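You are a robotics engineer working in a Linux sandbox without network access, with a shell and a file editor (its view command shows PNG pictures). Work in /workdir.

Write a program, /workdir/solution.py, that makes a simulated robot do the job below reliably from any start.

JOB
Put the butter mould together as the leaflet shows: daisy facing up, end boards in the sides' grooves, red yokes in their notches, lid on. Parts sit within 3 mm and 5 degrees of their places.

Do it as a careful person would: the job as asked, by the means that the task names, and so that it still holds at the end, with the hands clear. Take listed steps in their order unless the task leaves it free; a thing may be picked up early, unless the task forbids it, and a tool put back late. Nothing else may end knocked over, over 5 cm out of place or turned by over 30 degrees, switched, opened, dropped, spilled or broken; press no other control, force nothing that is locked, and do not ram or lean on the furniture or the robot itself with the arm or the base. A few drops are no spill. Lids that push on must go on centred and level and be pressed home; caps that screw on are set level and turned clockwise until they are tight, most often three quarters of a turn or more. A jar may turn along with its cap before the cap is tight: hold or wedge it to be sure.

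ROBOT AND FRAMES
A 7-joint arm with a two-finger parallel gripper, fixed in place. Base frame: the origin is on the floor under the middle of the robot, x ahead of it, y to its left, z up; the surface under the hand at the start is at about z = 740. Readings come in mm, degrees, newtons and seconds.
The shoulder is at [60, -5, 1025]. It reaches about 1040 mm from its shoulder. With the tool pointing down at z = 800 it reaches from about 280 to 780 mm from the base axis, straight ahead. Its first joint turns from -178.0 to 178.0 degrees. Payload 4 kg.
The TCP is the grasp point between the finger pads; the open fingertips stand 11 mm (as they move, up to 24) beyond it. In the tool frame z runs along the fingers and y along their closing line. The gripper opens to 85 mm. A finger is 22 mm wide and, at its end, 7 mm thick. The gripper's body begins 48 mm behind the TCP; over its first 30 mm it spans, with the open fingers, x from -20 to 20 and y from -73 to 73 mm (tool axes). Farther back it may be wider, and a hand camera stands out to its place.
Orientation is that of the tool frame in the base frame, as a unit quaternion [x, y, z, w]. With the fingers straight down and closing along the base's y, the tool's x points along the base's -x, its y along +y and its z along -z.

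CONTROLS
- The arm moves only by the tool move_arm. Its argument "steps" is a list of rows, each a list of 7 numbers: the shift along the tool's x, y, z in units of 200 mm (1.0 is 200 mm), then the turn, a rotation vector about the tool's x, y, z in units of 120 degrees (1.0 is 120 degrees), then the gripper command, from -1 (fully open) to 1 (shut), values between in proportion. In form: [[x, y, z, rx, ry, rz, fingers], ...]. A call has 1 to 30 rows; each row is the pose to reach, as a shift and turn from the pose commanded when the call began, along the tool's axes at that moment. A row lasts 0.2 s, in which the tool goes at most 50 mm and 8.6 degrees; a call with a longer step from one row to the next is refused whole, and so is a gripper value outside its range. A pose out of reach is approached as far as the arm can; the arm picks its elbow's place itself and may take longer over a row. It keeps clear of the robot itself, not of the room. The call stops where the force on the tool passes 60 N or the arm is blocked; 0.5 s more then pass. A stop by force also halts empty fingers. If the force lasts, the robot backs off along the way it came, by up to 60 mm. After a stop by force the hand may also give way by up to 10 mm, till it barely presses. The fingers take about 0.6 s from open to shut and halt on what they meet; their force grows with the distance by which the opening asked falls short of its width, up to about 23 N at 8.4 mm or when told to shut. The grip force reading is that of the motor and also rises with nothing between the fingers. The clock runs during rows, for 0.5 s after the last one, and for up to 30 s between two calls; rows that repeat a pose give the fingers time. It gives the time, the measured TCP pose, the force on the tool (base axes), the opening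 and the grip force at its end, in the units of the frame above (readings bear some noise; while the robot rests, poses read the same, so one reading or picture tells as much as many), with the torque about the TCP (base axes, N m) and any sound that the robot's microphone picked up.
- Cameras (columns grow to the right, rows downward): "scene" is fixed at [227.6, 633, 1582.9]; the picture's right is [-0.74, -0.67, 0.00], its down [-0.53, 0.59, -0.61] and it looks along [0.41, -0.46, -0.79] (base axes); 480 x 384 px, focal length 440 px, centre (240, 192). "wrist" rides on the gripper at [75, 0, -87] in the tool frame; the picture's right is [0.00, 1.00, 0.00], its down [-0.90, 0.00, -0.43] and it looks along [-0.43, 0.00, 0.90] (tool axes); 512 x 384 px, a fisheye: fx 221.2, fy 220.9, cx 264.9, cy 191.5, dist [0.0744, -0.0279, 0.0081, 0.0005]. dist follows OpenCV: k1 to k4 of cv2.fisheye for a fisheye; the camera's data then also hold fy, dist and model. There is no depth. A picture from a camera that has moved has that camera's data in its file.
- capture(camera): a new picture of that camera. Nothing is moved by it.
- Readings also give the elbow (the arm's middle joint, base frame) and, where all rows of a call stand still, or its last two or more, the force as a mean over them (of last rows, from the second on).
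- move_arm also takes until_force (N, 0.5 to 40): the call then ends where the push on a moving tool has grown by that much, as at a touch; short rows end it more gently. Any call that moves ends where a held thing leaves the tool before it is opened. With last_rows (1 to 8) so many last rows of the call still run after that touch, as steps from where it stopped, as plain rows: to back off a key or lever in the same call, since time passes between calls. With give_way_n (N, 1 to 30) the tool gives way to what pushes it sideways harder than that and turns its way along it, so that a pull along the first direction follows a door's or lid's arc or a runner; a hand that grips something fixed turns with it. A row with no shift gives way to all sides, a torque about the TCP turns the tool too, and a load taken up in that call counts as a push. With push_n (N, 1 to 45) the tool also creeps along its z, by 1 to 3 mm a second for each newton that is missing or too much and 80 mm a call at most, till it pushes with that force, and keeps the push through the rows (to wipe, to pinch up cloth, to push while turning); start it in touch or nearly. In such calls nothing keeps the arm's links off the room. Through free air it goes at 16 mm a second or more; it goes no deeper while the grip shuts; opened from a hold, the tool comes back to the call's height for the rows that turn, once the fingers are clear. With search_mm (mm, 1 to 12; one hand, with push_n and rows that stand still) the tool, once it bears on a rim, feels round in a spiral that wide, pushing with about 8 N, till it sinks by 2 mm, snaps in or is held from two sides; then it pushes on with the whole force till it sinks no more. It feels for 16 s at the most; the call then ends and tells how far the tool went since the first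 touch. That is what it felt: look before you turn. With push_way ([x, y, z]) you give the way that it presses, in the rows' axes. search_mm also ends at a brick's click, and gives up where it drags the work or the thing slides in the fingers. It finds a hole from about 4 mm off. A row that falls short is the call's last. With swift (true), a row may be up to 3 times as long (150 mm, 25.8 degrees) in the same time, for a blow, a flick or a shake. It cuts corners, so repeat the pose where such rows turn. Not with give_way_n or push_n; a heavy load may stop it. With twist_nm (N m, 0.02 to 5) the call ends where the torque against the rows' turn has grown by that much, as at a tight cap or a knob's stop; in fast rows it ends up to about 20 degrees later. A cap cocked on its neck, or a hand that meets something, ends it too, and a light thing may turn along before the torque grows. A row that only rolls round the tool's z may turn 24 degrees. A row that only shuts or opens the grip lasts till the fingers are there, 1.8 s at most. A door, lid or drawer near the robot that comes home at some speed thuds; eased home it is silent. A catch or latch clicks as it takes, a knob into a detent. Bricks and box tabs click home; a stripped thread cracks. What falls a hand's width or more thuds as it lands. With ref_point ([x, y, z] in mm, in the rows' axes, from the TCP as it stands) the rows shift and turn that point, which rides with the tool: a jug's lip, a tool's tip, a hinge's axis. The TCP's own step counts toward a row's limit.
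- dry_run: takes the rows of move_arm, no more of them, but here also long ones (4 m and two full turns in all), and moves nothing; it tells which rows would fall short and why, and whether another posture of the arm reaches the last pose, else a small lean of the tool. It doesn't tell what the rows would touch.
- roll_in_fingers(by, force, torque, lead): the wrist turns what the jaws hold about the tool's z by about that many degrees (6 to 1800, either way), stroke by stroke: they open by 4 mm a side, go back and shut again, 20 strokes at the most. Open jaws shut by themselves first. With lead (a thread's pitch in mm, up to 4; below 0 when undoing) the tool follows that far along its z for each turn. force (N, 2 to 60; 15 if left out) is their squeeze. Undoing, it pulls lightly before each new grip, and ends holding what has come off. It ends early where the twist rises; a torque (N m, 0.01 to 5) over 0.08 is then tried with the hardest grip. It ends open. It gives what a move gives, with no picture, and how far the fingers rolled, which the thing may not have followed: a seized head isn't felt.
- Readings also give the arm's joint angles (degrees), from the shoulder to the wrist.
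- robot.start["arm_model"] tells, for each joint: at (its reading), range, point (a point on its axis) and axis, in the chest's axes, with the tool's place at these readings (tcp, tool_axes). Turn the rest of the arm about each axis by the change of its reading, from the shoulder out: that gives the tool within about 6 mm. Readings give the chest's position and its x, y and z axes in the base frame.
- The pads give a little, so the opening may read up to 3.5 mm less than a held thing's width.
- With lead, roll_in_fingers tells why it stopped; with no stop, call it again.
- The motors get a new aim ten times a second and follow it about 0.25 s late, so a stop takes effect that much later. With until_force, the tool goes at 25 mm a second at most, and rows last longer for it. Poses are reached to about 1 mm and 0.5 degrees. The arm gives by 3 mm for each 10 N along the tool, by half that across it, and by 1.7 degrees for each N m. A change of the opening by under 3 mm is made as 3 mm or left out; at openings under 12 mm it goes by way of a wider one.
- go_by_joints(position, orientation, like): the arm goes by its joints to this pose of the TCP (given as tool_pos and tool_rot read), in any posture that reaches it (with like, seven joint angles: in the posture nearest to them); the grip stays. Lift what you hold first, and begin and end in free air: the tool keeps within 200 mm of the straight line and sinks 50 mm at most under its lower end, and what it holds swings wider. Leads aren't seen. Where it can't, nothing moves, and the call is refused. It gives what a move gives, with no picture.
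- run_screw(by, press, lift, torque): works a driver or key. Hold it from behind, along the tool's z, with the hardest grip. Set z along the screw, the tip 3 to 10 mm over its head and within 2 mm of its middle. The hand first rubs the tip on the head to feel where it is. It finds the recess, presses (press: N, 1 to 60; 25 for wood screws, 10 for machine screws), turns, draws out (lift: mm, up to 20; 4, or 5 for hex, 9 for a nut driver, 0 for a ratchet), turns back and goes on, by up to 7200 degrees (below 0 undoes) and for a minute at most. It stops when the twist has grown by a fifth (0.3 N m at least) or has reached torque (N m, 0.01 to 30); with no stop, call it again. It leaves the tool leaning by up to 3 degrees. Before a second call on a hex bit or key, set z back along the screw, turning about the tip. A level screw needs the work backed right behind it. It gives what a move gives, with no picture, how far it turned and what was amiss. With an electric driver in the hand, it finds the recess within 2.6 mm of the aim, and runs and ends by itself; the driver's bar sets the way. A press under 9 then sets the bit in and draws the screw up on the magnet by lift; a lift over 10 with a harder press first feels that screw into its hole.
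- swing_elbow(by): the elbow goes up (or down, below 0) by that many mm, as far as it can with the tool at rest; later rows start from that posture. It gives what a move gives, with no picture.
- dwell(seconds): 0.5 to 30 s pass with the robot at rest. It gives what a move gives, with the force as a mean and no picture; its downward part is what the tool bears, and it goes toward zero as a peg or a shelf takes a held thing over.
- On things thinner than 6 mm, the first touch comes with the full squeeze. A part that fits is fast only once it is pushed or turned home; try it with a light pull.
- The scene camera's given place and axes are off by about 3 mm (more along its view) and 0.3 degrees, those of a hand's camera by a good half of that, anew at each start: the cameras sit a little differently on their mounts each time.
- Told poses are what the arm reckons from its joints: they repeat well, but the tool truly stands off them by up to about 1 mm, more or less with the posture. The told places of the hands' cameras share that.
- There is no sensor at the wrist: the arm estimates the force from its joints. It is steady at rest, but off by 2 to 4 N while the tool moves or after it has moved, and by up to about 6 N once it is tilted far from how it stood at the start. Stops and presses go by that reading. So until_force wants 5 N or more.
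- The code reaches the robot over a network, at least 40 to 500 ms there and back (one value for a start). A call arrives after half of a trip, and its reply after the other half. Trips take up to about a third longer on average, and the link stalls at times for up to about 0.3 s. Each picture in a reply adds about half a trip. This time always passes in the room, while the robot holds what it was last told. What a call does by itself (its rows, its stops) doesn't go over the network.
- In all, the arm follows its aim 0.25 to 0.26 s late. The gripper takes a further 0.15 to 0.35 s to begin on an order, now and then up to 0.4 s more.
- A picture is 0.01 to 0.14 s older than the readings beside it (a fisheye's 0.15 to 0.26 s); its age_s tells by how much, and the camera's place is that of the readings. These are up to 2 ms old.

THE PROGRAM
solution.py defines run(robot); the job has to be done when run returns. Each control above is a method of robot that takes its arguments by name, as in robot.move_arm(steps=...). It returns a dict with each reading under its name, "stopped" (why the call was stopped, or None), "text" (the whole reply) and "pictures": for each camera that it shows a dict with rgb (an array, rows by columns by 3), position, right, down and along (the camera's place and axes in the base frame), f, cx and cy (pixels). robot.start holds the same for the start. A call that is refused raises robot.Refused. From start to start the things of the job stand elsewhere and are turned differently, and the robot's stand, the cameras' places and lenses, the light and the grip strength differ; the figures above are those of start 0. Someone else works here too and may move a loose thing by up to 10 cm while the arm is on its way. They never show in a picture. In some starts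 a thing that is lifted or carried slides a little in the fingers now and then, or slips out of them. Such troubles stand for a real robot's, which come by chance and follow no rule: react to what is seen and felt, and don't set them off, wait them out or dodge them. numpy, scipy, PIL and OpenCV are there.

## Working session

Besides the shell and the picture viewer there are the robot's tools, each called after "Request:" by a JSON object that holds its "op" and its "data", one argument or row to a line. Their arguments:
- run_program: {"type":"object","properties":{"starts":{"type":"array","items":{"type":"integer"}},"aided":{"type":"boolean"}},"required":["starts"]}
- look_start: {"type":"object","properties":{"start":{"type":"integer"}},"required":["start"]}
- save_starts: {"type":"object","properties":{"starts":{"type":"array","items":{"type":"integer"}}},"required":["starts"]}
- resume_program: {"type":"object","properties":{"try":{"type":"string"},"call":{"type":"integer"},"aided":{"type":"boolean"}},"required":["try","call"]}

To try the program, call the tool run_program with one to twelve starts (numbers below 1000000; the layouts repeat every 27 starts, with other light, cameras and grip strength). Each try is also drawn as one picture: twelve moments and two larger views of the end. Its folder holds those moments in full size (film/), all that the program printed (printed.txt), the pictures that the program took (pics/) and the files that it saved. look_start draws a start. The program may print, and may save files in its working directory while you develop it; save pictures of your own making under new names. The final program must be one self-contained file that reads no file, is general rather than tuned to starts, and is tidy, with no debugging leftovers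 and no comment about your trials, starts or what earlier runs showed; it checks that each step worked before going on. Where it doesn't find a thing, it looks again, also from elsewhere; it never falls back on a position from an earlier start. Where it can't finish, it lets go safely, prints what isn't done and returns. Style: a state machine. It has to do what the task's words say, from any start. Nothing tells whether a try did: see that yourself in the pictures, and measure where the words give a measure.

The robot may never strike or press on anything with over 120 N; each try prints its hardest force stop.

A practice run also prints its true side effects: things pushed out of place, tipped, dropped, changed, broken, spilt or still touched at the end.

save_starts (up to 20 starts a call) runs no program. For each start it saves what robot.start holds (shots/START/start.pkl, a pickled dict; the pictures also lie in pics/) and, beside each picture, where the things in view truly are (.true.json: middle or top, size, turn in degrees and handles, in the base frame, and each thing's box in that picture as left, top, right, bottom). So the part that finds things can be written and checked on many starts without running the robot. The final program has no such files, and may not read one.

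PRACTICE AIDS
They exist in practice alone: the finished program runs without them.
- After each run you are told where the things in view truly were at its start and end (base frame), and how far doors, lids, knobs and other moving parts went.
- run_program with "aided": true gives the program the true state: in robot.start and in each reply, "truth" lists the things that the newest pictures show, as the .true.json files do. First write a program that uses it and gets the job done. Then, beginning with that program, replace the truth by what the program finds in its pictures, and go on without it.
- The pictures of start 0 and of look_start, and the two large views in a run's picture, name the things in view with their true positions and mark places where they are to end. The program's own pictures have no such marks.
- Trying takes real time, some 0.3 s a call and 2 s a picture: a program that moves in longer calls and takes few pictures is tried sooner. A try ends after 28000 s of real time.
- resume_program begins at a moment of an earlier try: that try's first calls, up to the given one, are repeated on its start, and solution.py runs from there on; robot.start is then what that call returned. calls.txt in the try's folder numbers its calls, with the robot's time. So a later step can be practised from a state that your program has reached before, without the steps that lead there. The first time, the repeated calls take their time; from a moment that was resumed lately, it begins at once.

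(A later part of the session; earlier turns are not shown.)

View /workdir/tmp/o.png

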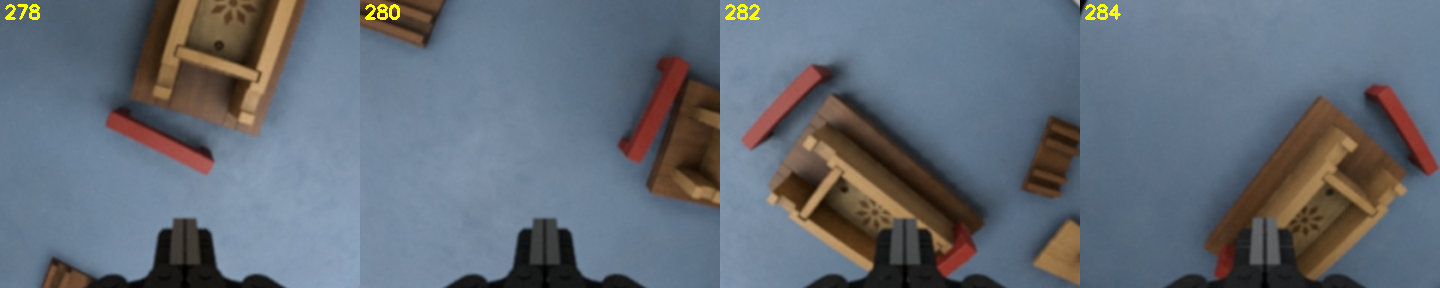

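```bash
cd /workdir && cp -r src src_020b && wc -l src/* && cat src/a_geometry.py src/b_vision.py
```

```text
  258 src/a_geometry.py
  452 src/b_vision.py
  112 src/b_zhunt.py
  139 src/c_arm.py
  206 src/d_plan.py
  419 src/e_job.py
   68 src/z_tail.py
 1654 total
"""Assembles the butter mould: daisy plate, sides, end boards, yokes, lid.

The parts are found by their outlines against the table and measured by fitting their edges in the wrist
camera's pictures. Before a part goes in, it and the mould are measured in one and the same picture.
Lengths are in mm, angles in degrees, poses are 4 x 4 matrices in the base frame unless named otherwise.
"""
import itertools
from collections import namedtuple
from functools import cached_property

import cv2
import numpy as np
from numpy.linalg import inv, norm
from scipy.ndimage import minimum_filter1d
from scipy.spatial.transform import Rotation

TABLE = 740.0


# ---------------------------------------------------------------- poses

def pose(position=(0, 0, 0), rotation=np.eye(3)):
    T = np.eye(4)
    T[:3, :3], T[:3, 3] = rotation, position
    return T


def shift(x=0.0, y=0.0, z=0.0):
    return pose((x, y, z))


def turn(axis, angle):
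    return pose(rotation=Rotation.from_euler(axis, angle, degrees=True).as_matrix())


def from_vector(v):
    """The pose of a shift and a rotation vector."""
    return pose(v[:3], Rotation.from_rotvec(np.array(v[3:], float), degrees=True).as_matrix())


def to_vector(T):
    return np.r_[T[:3, 3], Rotation.from_matrix(T[:3, :3]).as_rotvec(degrees=True)]


def turn_about(point, rotation_vector):
    return pose(point) @ from_vector([0, 0, 0, *rotation_vector]) @ pose(-point)


def apply(T, points):
    return points @ T[:3, :3].T + T[:3, 3]


def unit(v):
    return v / np.maximum(norm(v, axis=-1, keepdims=True), 1e-9)


def wrap(angle):
    return (angle + 180.0) % 360.0 - 180.0


def heading(v):
    return np.degrees(np.arctan2(v[1], v[0]))


def angle_about(axis, a, b):
    return np.degrees(np.arctan2(np.cross(a, b) @ axis, a @ b))


def gap(A, B):
    """Distance and angle between two poses."""
    v = to_vector(inv(A) @ B)
    return norm(v[:3]), norm(v[3:])


def levelled(T):
    """The nearest pose that has one of its axes plumb."""
    axis = T[:3, np.abs(T[2, :3]).argmax()]
    axis = axis * np.sign(axis[2])
    angle = np.degrees(np.arccos(min(axis[2], 1.0)))
    return turn_about(T[:3, 3], unit(np.cross(axis, [0, 0, 1])) * angle) @ T


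DOWN = turn('y', 180)
HALF_TURN = turn('z', 180)
STANCES = [turn('x', 90 * i) for i in range(4)] + [turn('y', 90), turn('y', -90)]


# ---------------------------------------------------------------- shapes

class Shape:
    """A solid made of boxes, with points spread along its edges.

    Rings (x, y, z, radius) are round edges on top faces; lumps are boxes that only hide and collide.
    """

    def __init__(self, boxes, bevel=0.0, rings=(), lumps=()):
        self.boxes = np.array(list(boxes) + list(lumps), float)
        self.low, self.high = self.boxes[:, :, 0].min(0), self.boxes[:, :, 1].max(0)
        self.middle = (self.low + self.high) / 2
        self.corners = np.array([c for box in self.boxes for c in itertools.product(*box)])
        self.bevel, self.skin, self.core = bevel, self.filling(14), self.filling(9, 3)
        samples = list(self._straight_edges(np.array(boxes, float))) + list(self._round_edges(rings))
        self.points, self.along, self.face_a, self.face_b, self.convex, self.family = map(np.array, zip(*samples))

    @staticmethod
    def _straight_edges(boxes):
        cuts = [np.unique(boxes[:, a]) for a in range(3)]
        solid = np.zeros([len(c) + 1 for c in cuts], bool)
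        for box in boxes:
            solid[tuple(slice(*(np.searchsorted(c, span) + 1)) for c, span in zip(cuts, box))] = True
        for a, b, c in ((0, 1, 2), (1, 2, 0), (2, 0, 1)):
            ea, eb, ec = np.eye(3)[[a, b, c]]
            cells = solid.transpose(a, b, c)
            for j, k in np.ndindex(len(cuts[b]), len(cuts[c])):
                around = cells[1:-1, j:j + 2, k:k + 2]
                for _, run in itertools.groupby(range(len(around)), lambda i: around[i].tobytes()):
                    run = list(run)
                    quad = around[run[0]]
                    if quad.sum() % 2 == 0:
                        continue
                    convex = quad.sum() == 1
                    sign_b, sign_c = (1 - 2 * np.argwhere(quad == convex)[0]) * (1 if convex else -1)
                    first, last = cuts[a][run[0]] + 1.5, cuts[a][run[-1] + 1] - 1.5
                    for t in np.linspace(first, last, int(2.2 * np.sqrt(max(last - first, 0)))):
                        yield ea * t + eb * cuts[b][j] + ec * cuts[c][k], ea, eb * sign_b, ec * sign_c, convex, a

    @staticmethod
    def _round_edges(rings):
        up = np.array([0.0, 0.0, 1.0])
        for x, y, z, radius in rings:
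            for t in np.linspace(0, 2 * np.pi, 12, endpoint=False):
                out = np.array([np.cos(t), np.sin(t), 0])
                yield [x, y, z] + out * radius, np.cross(up, out), up, up, False, 3

    def edges_from(self, eye):
        """Where the rounded edges appear from the eye, and which of them are plain to see."""
        ray = unit(eye - self.points)
        a, b = (ray * self.face_a).sum(1), (ray * self.face_b).sum(1)
        outline = (a < 0) | (b < 0)
        grazing = unit(np.abs(b)[:, None] * self.face_a + np.abs(a)[:, None] * self.face_b)
        normal = np.where(outline[:, None], grazing, unit(self.face_a + self.face_b))
        points = self.points + (self.bevel * self.convex)[:, None] * (normal - self.face_a - self.face_b)
        return points, (np.maximum(a, b) > 0.08) & (self.convex | (self.family == 3))

    def hides(self, eye, points):
        way = eye - points
        way = np.where(np.abs(way) < 1e-6, 1e-6, way)[:, None]
        t0 = (self.boxes[:, :, 0] + 0.02 - points[:, None]) / way
        t1 = (self.boxes[:, :, 1] - 0.02 - points[:, None]) / way
        enters, leaves = np.minimum(t0, t1).max(2), np.maximum(t0, t1).min(2)
        return ((leaves > np.maximum(enters, 0.002)) & (enters < 1)).any(1)

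    def distance(self, points):
        """The least distance of the points from the solid, below 0 inside it."""
        out = np.maximum(self.boxes[:, :, 0] - points[:, None], points[:, None] - self.boxes[:, :, 1])
        return (norm(np.maximum(out, 0), axis=2) + np.minimum(out.max(2), 0)).min()

    def set_on(self, T, floor):
        """The pose raised or lowered till the solid touches a floor at that height."""
        return shift(z=floor - apply(T, self.corners)[:, 2].min()) @ T

    def flip(self, axis):
        return pose(self.middle) @ turn(axis, 180) @ pose(-self.middle)

    def filling(self, pitch, inset=0.0):
        """Points spread through the solid, from its surface or from that far under it."""
        grids = [np.meshgrid(*(np.linspace(a, b, int((b - a) / pitch) + 2) for a, b in box))
                 for box in self.boxes + [inset, -inset]]
        return np.vstack([np.stack(grid, -1).reshape(-1, 3) for grid in grids])


def blocks(x, y, z):
    """Boxes mirrored in x and y: a number is a half size, a pair is a span on either side."""
    def spans(s):
        return [(-s, s)] if np.isscalar(s) else [s, (-s[1], -s[0])]
    return [(a, b, z) for a in spans(x) for b in spans(y)]


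def stand_shape(length, width, pitch, slot):
    rails = [(pitch - slot - 7.5, pitch - slot), (pitch + slot, pitch + slot + 7.5)]
    return Shape(blocks(length, width, (0, 6)) + [b for rail in rails for b in blocks(length, rail, (6, 16))])


BASE = Shape(blocks(110, 65, (4, 16)) + blocks(110, 27.25, (16, 24)) + blocks(110, (40.8, 65), (16, 24))
             + blocks((95.8, 110), 65, (16, 24)), 0.3, lumps=blocks((37, 43), 3, (24, 31)) + blocks(95, 50, (0, 4)))
DAISY = Shape(blocks(52.5, 26.75, (0, 14)), 0.1, rings=[(x, 0, 14, 4) for x in (-40, 40)])
SIDE = Shape([((-69.3, 69.3), (-6, 1), (0, 60))] + blocks(53.4, 6, (0, 60)) + blocks((62.75, 69.3), 6, (0, 60))
             + blocks((69.3, 86.8), 6, (0, 54)) + blocks((86.8, 95), 6, (0, 60)), 0.4)
END = Shape(blocks(31.9, 4, (0, 51)), 1.3)
YOKE = Shape(blocks(54, 7.95, (25.9, 42)) + blocks((40.9, 54), 7.95, (0, 25.9)), 1.7)
LID = Shape(blocks(64, 40, (12, 20)), 1.5,
            lumps=blocks(53, 27, (0, 12)) + blocks(9, 9, (20, 32)) + blocks(15, 15, (32, 48)))
WIDE_STAND = stand_shape(50, 50, 30, 7)
NARROW_STAND = stand_shape(25, 47.5, 27.5, 5)


def fingertip(opening):
    """How far the fingertips stand beyond the TCP."""
    return np.sqrt(56.8 ** 2 - (opening / 2 - 5.4) ** 2) - 32.4


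_GRIPPERS = {}


def gripper_shape(opening):
    """Fingers, links and body in the tool frame."""
    half = round(opening) / 2
    if half not in _GRIPPERS:
        tip = fingertip(2 * half)
        _GRIPPERS[half] = Shape(
            blocks(11, (half, half + 7), (tip - 38, tip)),
            lumps=blocks(8, (half + 7, half + 14), (tip - 44, tip - 9))
            + blocks(19, (half, half + 18), (-56, tip - 39))
            + blocks(16, (half + 18, min(half + 40, 75)), (-56, tip - 43)) + blocks(20, 73, (-90, -57)))
    return _GRIPPERS[half]


WRIST = Shape([((55, 105), (-24, 24), (-125, -76))], lumps=blocks(40, 40, (-190, -80)))


class Part:
    """A thing on the table.

    holder is the stand or base that it sits in, floor the height that it rests level on (None once it is held, or
    has fallen and leans), seat its place in the mould once it sits there.
    """

    def __init__(self, name, shape, holder=None, place=np.eye(4)):
        self.name, self.shape = name, shape
        self.found = self.foot_hidden = False
        self.put(shift(z=TABLE) @ place, holder)

    def put(self, place, holder=None):
        self.pose, self.holder, self.seat = place, holder, None
        self.floor = apply(place, self.shape.corners)[:, 2].min()

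    def loosen(self):
        self.holder = self.floor = self.seat = None

    @property
    def settled(self):
        """Its pose, made level and set on its floor."""
        return self.pose if self.floor is None else self.shape.set_on(levelled(self.pose), self.floor)

    @property
    def middle(self):
        return apply(self.pose, self.shape.middle)

    def misfit(self, place):
        """How far any of its corners is from that place: along the table, and in height."""
        off = apply(inv(place) @ self.pose, self.shape.corners) - self.shape.corners
        return norm(off[:, :2], axis=1).max(), np.abs(off[:, 2]).max()


def solids_of(parts):
    return [(p.shape, p.pose) for p in parts]


# ---------------------------------------------------------------- seeing

# The support from which a thing counts as seen, and from which there is no doubt of it.
SEEN, PLAIN = 0.5, 0.75


class View:
    """One picture of the wrist camera; hand lists the posed shapes that hide the room from it."""

    def __init__(self, picture, mount, tool, hand):
        axes = np.array([picture['right'], picture['down'], picture['along']]).T
        self.told = pose(picture['position'], Rotation.from_matrix(axes).as_matrix())
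        self.pose = self.told @ mount
        self.tool, self.hand = tool, hand
        self.focal = np.array([picture['f'], picture['fy']])
        self.centre = np.array([picture['cx'], picture['cy']]) - 0.5
        self.lens = np.r_[np.asarray(picture['dist'])[::-1], 1.0]
        image = cv2.GaussianBlur(picture['rgb'].astype(np.float32), (0, 0), 0.6)
        self.image = image * np.float32(np.clip(115 / np.median(image[20:200, 100:420]), 0.6, 2.5))

    def project(self, points):
        q = (points - self.pose[:3, 3]) @ self.pose[:3, :3]
        r = np.maximum(np.hypot(q[..., 0], q[..., 1]), 1e-9)
        angle = np.minimum(np.arctan2(r, q[..., 2]), 1.5)
        return q[..., :2] * (angle * np.polyval(self.lens, angle ** 2) / r)[..., None] * self.focal + self.centre

    @cached_property
    def rays(self):
        """Directions through every fourth pixel, in the camera's frame."""
        height, width = self.image.shape[:2]
        q = (np.stack(np.meshgrid(np.arange(1.5, width, 4), np.arange(1.5, height, 4)), -1) - self.centre) / self.focal
        angles = np.linspace(0, 1.5, 100)
        angle = np.interp(norm(q, axis=2), angles * np.polyval(self.lens, angles ** 2), angles)
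        return np.dstack([unit(q) * np.sin(angle)[..., None], np.cos(angle)])

    def past(self, solids):
        """The pixels that look well past these posed shapes and lie within the rim of the lens."""
        far = apply(self.pose, 1500 * self.rays.reshape(-1, 3))
        hidden = self.rays[..., 2] < 0.45
        for shape, T in solids:
            hidden |= shape.hides(apply(inv(T), self.pose[:3, 3]), apply(inv(T), far)).reshape(hidden.shape)
        return cv2.dilate(hidden.repeat(4, 0).repeat(4, 1).astype(np.uint8), np.ones((9, 9)), borderValue=1) == 0

    @cached_property
    def clear(self):
        return self.past(self.hand)

    def pixel(self, uv):
        height, width = self.image.shape[:2]
        whole = np.rint(uv).astype(int)
        return whole[..., 1].clip(0, height - 1), whole[..., 0].clip(0, width - 1)

    @cached_property
    def colours(self):
        """Per pixel: whether it is usable, shows the blue table, shows wood, shows red paint."""
        r, g, b = cv2.GaussianBlur(self.image, (0, 0), 0.6).transpose(2, 0, 1)
        warmth = (r - b) / (r + g + b + 15)
        redness = (r - g) / np.maximum(g - b, 5)
        warm = warmth > 0.13
        masks = [self.clear, warmth < -0.01, warm & (redness < 4), warm & (redness > 3)]
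        return np.dstack(masks) & self.clear[..., None]

    @cached_property
    def bare(self):
        """The pixels that lie well within bare table."""
        return cv2.erode(self.colours[..., 1].astype(np.uint8), np.ones((5, 5))) > 0

    @staticmethod
    def contrast(step):
        """The strength of a colour step; a change of hue counts for more than one of shade."""
        return np.sqrt(step.mean(-1) ** 2 + 6 * step.var(-1))

    @cached_property
    def edge_maps(self):
        """Edge strength from 0 to 1 across each of eight directions: sharp, and widened."""
        du, dv = (cv2.Sobel(self.image, cv2.CV_32F, a, 1 - a, scale=0.25) for a in (1, 0))
        angles = np.arange(8, dtype=np.float32) * np.float32(np.pi / 8)
        across = np.array([self.contrast(du * np.cos(a) + dv * np.sin(a)) for a in angles])
        across = np.maximum(across - np.roll(across, 4, 0), 0)
        sharp = across / (across + 15)
        return sharp, np.array([cv2.blur(cv2.dilate(m, np.ones((3, 3))), (3, 3)) for m in sharp])

    def find_edges(self, uv, normal, reach):
        """Offset along the normal and strength of the likeliest edge within reach of each pixel."""
        t = np.arange(-reach - 1, reach + 1.01, 0.5)
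        line = uv[:, None] + t[:, None] * normal[:, None]
        aside = (normal[:, ::-1] * [1, -1])[:, None]
        profile = sum(cv2.remap(self.image, (line + k * aside).astype(np.float32), None, cv2.INTER_CUBIC,
                                borderMode=cv2.BORDER_REPLICATE) for k in (-1, 0, 1)) / 3
< truncated lines 357-434 >
... * [1, -1]
        return Edges(points, uv, normal, np.einsum('ni,nij->nj', normal, jacobian), family[seen])

    @staticmethod
    def weights(family):
        """Weights that keep the few short edges from being outvoted by the long ones."""
        w = np.maximum(np.bincount(family)[family], 10) ** -0.5
        return w / w.sum()

    def support(self, parts, views, within=1.0, family=None):
        """The share of the parts' edge points, or of one family of them, that have an edge in the pictures.

        Points that fall on bare table count against it.
        """
        hits, families = [], []
        for view in views:
            e = self.edges(parts, view)
            if len(e.uv):
                offset, strength = view.find_edges(e.uv, e.normal, within + 0.5)
                hits.extend(np.where(view.bare[view.pixel(e.uv)], -2, (np.abs(offset) < within) & (strength > 7)))
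                families.extend(e.family)
        if len(hits) < 10:
            return 0.0
        weights = self.weights(np.array(families)) * [family in (None, f) for f in families]
        return float(weights @ hits / max(weights.sum(), 1e-9))

    def belied(self, part, views):
        """Whether the views should show the part well and do not."""
        in_sight = max((len(self.edges([part], view).uv) for view in views), default=0)
        return in_sight > len(part.shape.points) / 5 and self.support([part], views, 1.5) < 0.35

    def search(self, body, views, span):
        """Moves the body to the pose within the span that lies best on the pictures' edges."""
        span = np.array(span, float)
        sights = [(view, e) for view in views for e in [self.edges(body.parts, view)] if len(e.uv) >= 10]
        if not sights:
            return

        def scores(moves, level):
            turns = Rotation.from_rotvec(moves[:, 3:], degrees=True).as_matrix().transpose(0, 2, 1)
            total = 0
            for view, e in sights:
                some = slice(None, None, len(e.uv) // 150 + 1)
                points = apply(inv(body.frame), e.points[some]) @ turns + moves[:, None, :3]
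                direction = np.rint(heading(e.normal[some].T) / 22.5).astype(int) % 8
                rows, columns = view.pixel(view.project(apply(body.frame, points)))
                total = total + view.edge_maps[level][direction, rows, columns] @ self.weights(e.family[some])
            return total / len(sights) - 0.01 * norm(moves / np.maximum(span, 1e-6), axis=1)

        moves = self.random.uniform(-1, 1, (3000, 6)) * span * self.random.uniform(0.2, 1, (3000, 1)) ** 0.5
        for keep, scale, level in ((30, 0.12, 1), (20, 0.05, 1), (10, 0.02, 0)):
            best = moves[np.argsort(-scores(moves, level))[:keep]]
            moves = np.vstack([best, best.repeat(30, 0) + self.random.normal(0, scale, (keep * 30, 6)) * span])
        body.move_to(body.frame @ from_vector(moves[scores(moves, 0).argmax()]))

    def refine(self, bodies, views, reaches=(2.5, 2, 1.5, 1.5), calibrate=False):
        """Least-squares fit of the bodies to the edges, and on request of the camera's mount as well."""
        def rates(frame, e):
            slope = e.slope @ frame[:3, :3]
            return np.c_[slope, np.radians(np.cross(apply(inv(frame), e.points), slope))]

        n = len(bodies)
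        wobble = np.zeros((len(views), 6))
        slack = np.array([[2.5] * 3 + [0.25] * 3] + [[0.35] * 3 + [0.04] * 3] * len(views))
        stiffness = np.vstack([[b.spread for b in bodies], slack * (1 if calibrate else 1e-4)]).ravel() ** -2.0
        for reach in reaches:
            strain = np.vstack([[to_vector(inv(b.prior) @ b.frame) for b in bodies],
                                to_vector(self.mount) * calibrate, wobble]).ravel()
            H, g = np.diag(stiffness), -stiffness * strain
            for (i, body), (j, view) in itertools.product(enumerate(bodies), enumerate(views)):
                e = self.edges(body.parts, view)
                if len(e.uv) < 5:
                    continue
                offset, strength = view.find_edges(e.uv, e.normal, reach)
                w = 4 * np.clip((strength - 4) / 15, 0, 1) / (1 + (offset / (0.4 * reach)) ** 2) ** 2
                by_camera = -rates(view.pose, e)
                A = np.c_[rates(body.frame, e), by_camera, by_camera]
                at = (6 * np.array([[i], [n], [n + 1 + j]]) + np.arange(6)).ravel()
                H[np.ix_(at, at)] += A.T @ (A * w[:, None])
                g[at] += A.T @ (w * offset)
            step = np.linalg.solve(H, g).reshape(-1, 6)
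            for body, move in zip(bodies, step):
                body.move_to(body.frame @ from_vector(move))
            if calibrate:
                self.mount = self.mount @ from_vector(step[n])
                wobble += step[n + 1:]
                for view, move in zip(views, wobble):
                    view.pose = view.told @ from_vector(move) @ self.mount

    def fit_resting(self, parts, views, span=5.0):
        """Measures parts that rest level near their known place; gives their support."""
        frame = pose(parts[0].middle)
        prior = parts[0].settled @ inv(parts[0].pose) @ frame
        body = Body(parts, (span, span, 0.4, 0.1, 0.1, span), frame, prior)
        self.search(body, views, (span, span, 0, 0, 0, span))
        self.refine([body], views)
        return self.support(parts, views)

    def clearance(self, points, skip=()):
        """The least distance of the points from the table, the things on it and the backdrop."""
        low, high = points.min(0), points.max(0)
        least = min(low[2] - TABLE + 2, self.table.backdrop_distance(points) if self.table else 40, 40)
        for part in self.known:
            away = norm(part.middle - np.clip(part.middle, low, high)) - norm(part.shape.high - part.shape.middle)
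            if part not in skip and away < least:
                least = min(least, part.shape.distance(apply(inv(part.pose), points)))
        return least


def shades(view, part, spots):
    """How light these spots on the part look; None unless all are in view."""
    pixels = view.pixel(view.project(apply(part.pose, np.array(spots, float))))
    return view.image[pixels][:, 0] + 1 if view.clear[pixels].all() else None


def groove_vote(view, side):
    """Above 0 if the side's top shows dark gaps where its model has the grooves."""
    front, back = (shades(view, side, [(x + dx, y, 60) for x in (-58, 58) for dx in (-2, 0, 2)]) for y in (3.6, -3.6))
    return 0 if front is None or back is None or side.pose[2, 2] < 0.9 else np.log(back / front).mean()


def daisy_vote(view, plate):
    """Above 0 if the carved flower is on the top face of the plate's model."""
    facing = unit(apply(inv(plate.pose), view.pose[:3, 3]) - DAISY.middle)[2]
    face = shades(view, plate, [(x, y, 14 * (facing > 0)) for x in range(-20, 21, 2) for y in range(-20, 21, 2)])
    if face is None or abs(facing) < 0.25:
        return 0
    return facing * (0.7 - np.percentile(face, 8) / np.percentile(face, 80))


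def face_right_way(part, views):
    """Turns the model of a side or of the daisy plate round if the pictures say so; tells whether it did."""
    vote, axis = {SIDE: (groove_vote, 'z'), DAISY: (daisy_vote, 'x')}.get(part.shape, (None, None))
    if vote is None or sum(vote(v, part) / norm(v.pose[:3, 3] - part.middle) ** 4 for v in views) >= 0:
        return False
    part.pose = part.pose @ part.shape.flip(axis)
    return True


# ---------------------------------------------------------------- finding

class TableMap:
    """Level slices of the space over the table, carved by where the views see bare table."""

    CELL = 2.5
    XS, YS = np.arange(200, 1000, CELL), np.arange(-580, 740, CELL)
    GRID = np.stack(np.meshgrid(XS, YS, [TABLE], indexing='ij'), -1)[:, :, 0]
    HEIGHTS = (5, 12, 20, 35, 48)

    def __init__(self, views):
        self.free, self.wood, self.red = [], [], []
        for height in self.HEIGHTS:
            votes = sum(v.colours[v.pixel(v.project(self.GRID + [0, 0, height]))].astype(np.float32) for v in views)
            seen, table, wood, red = votes.transpose(2, 0, 1)
            self.free.append(np.minimum(table, 1))
            self.wood.append(wood / np.maximum(seen, 1) * (table == 0))
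            self.red.append(red / np.maximum(seen, 1) * (table == 0))
        self.outline([])

    @classmethod
    def cells(cls, points):
        cells = np.rint((points - cls.GRID[0, 0]) / cls.CELL).astype(int)
        return cells[..., 0].clip(0, len(cls.XS) - 1), cells[..., 1].clip(0, len(cls.YS) - 1)

    def outline(self, parts):
        """Marks out the table's top, and the foot of whatever stands behind it, such as the leaflet."""
        bare = (cv2.morphologyEx(self.free[0], cv2.MORPH_OPEN, np.ones((3, 3))) > 0) | self.footprint(parts, 8)
        self.foot = minimum_filter1d((bare * self.XS[:, None]).max(0), 13)
        self.top = np.maximum.accumulate(bare, 0) & (self.XS[:, None] < self.foot)

    def backdrop_distance(self, points):
        ahead = np.interp(points[:, 1], self.YS, self.foot) - points[:, 0]
        return (0.83 * ahead + 0.55 * (points[:, 2] - TABLE)).min()

    def section(self, solids, height, origin, size):
        """The cells that the posed shapes fill at that height over the table, or at any height."""
        image = np.zeros(size, np.uint8)
        for shape, T in solids:
            for corners in apply(T, shape.corners).reshape(-1, 8, 3):
                if height is None or corners[:, 2].min() - 1 <= TABLE + height <= corners[:, 2].max():
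                    cells = np.rint((corners[:, :2] - origin)[:, ::-1] / self.CELL * 16).astype(np.int32)
                    cv2.fillConvexPoly(image, cv2.convexHull(cells), 1, shift=4)
        return image

    def footprint(self, parts, margin):
        return self.grown(self.section(solids_of(parts), None, self.GRID[0, 0, :2], self.GRID.shape[:2]), margin) > 0

    @staticmethod
    def grown(image, cells):
        return cv2.dilate(image, cv2.getStructuringElement(cv2.MORPH_ELLIPSE, (2 * cells + 1,) * 2))

    def peaks(self, score, least, apart, count):
        for _ in range(count):
            i, j = np.unravel_index(score.argmax(), score.shape)
            if score[i, j] < least:
                return
            yield i, j
            score[max(i - apart, 0):i + apart + 1, max(j - apart, 0):j + apart + 1] = -1

    def candidates(self, solids, known):
        """The likeliest shifts and turns on the table for these posed shapes, away from the known parts."""
        half = int(max(norm(apply(T, s.skin)[:, :2], axis=1).max() for s, T in solids) / self.CELL) + 7
        origin, size = np.full(2, -half * self.CELL), (2 * half + 1,) * 2
        vacant = ~self.footprint(known, 1)
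        filled = [m * vacant for m in (self.red if solids[0][0] is YOKE else self.wood)]
        best, best_yaw = np.full(vacant.shape, -1.0), np.zeros(vacant.shape)
        for yaw in range(-90, 90, 6):
            turned = [(s, turn('z', yaw) @ T) for s, T in solids]
            inside = around = inside_area = around_area = 0
            for height, full, free in zip(self.HEIGHTS, filled, self.free):
                cut = self.section(turned, height, origin, size)
                if cut.any():
                    ring = self.grown(cut, 5) - self.grown(cut, 1)
                    inside = inside + cv2.filter2D(full, -1, np.float32(cut), borderType=cv2.BORDER_CONSTANT)
                    around = around + cv2.filter2D(free, -1, np.float32(ring), borderType=cv2.BORDER_CONSTANT)
                    inside_area, around_area = inside_area + int(cut.sum()), around_area + int(ring.sum())
            score = (inside / inside_area) ** 4 * (0.25 + around / around_area)
            best_yaw[score > best] = yaw
            best = np.maximum(best, score)
        return [shift(*self.GRID[cell][:2]) @ turn('z', best_yaw[cell]) for cell in self.peaks(best, 0.05, 6, 4)]

    def strange_spots(self, views, known):
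        """Places where the views show wood or paint that none of the known parts accounts for."""
        votes = sum((v.colours[..., 2:].any(2) & v.past(solids_of(known)))[v.pixel(v.project(self.GRID + [0, 0, 5]))]
                    for v in views)
        strange = np.float32(self.top & (self.free[0] == 0) & (votes > 1))
        return [self.GRID[cell] for cell in self.peaks(cv2.GaussianBlur(strange, (0, 0), 8), 0.12, 35, 4)]

    def free_spot(self, known, centre, radius):
        """A place with room all round, about that far from the centre."""
        room = cv2.distanceTransform(np.uint8(self.top & ~self.footprint(known, 1)), cv2.DIST_L2, 5) * self.CELL
        away = (self.GRID - centre)[..., :2]
        score = np.minimum(room, 150) - 0.5 * np.abs(norm(away, axis=2) - radius) - 0.02 * np.abs(away[..., 1])
        return self.GRID[np.unravel_index(score.argmax(), score.shape)]


def nearest_views(views, point, count=4):
    showing = [v for v in views if v.clear[v.pixel(v.project(point))]]
    return sorted(showing, key=lambda v: norm(v.pose[:3, 3] - point))[:count]


def locate(scene, root, views):
    """Looks for a thing, with what it holds, where it last was and then all over the table; gives the support."""
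    def places():
        yield last
        if root.floor is not None:
            yield from scene.table.candidates(solids, scene.known)

    parts, last = scene.group(root), shift(*root.middle[:2])
    solids = [(p.shape, inv(last) @ p.pose) for p in parts]
    best, best_poses = 0.0, [p.pose for p in parts]
    for place in places():
        for part, (_, T) in zip(parts, solids):
            part.pose = place @ T
        support = scene.fit_resting(parts, nearest_views(views, root.middle), 8)
        if support > best and scene.clearance(apply(root.pose, root.shape.core)) > 0:
            best, best_poses = support, [p.pose for p in parts]
        if best > PLAIN:
            break
    for part, T in zip(parts, best_poses):
        part.pose = T
    return best


def take_stock(scene, views, held):
    """Finds all the things that lie as they did, wherever they may have been moved to."""
    scene.table = TableMap(views)
    for part in scene.parts:
        part.found = part is held
    for root in [p for p in scene.parts if p.holder is None and p is not held]:
        if locate(scene, root, views) > SEEN:
            for part in scene.group(root):
                part.found = True
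                if part.seat is None:
                    face_right_way(part, nearest_views(views, part.middle))
    check_contents(scene, views)
    scene.table.outline(scene.known)


def check_contents(scene, views):
    """Checks one by one the parts that should sit in the stands and in the mould."""
    for part in scene.parts:
        if part.holder:
            part.found = part.holder.found and not scene.belied(part, nearest_views(views, part.middle))
```

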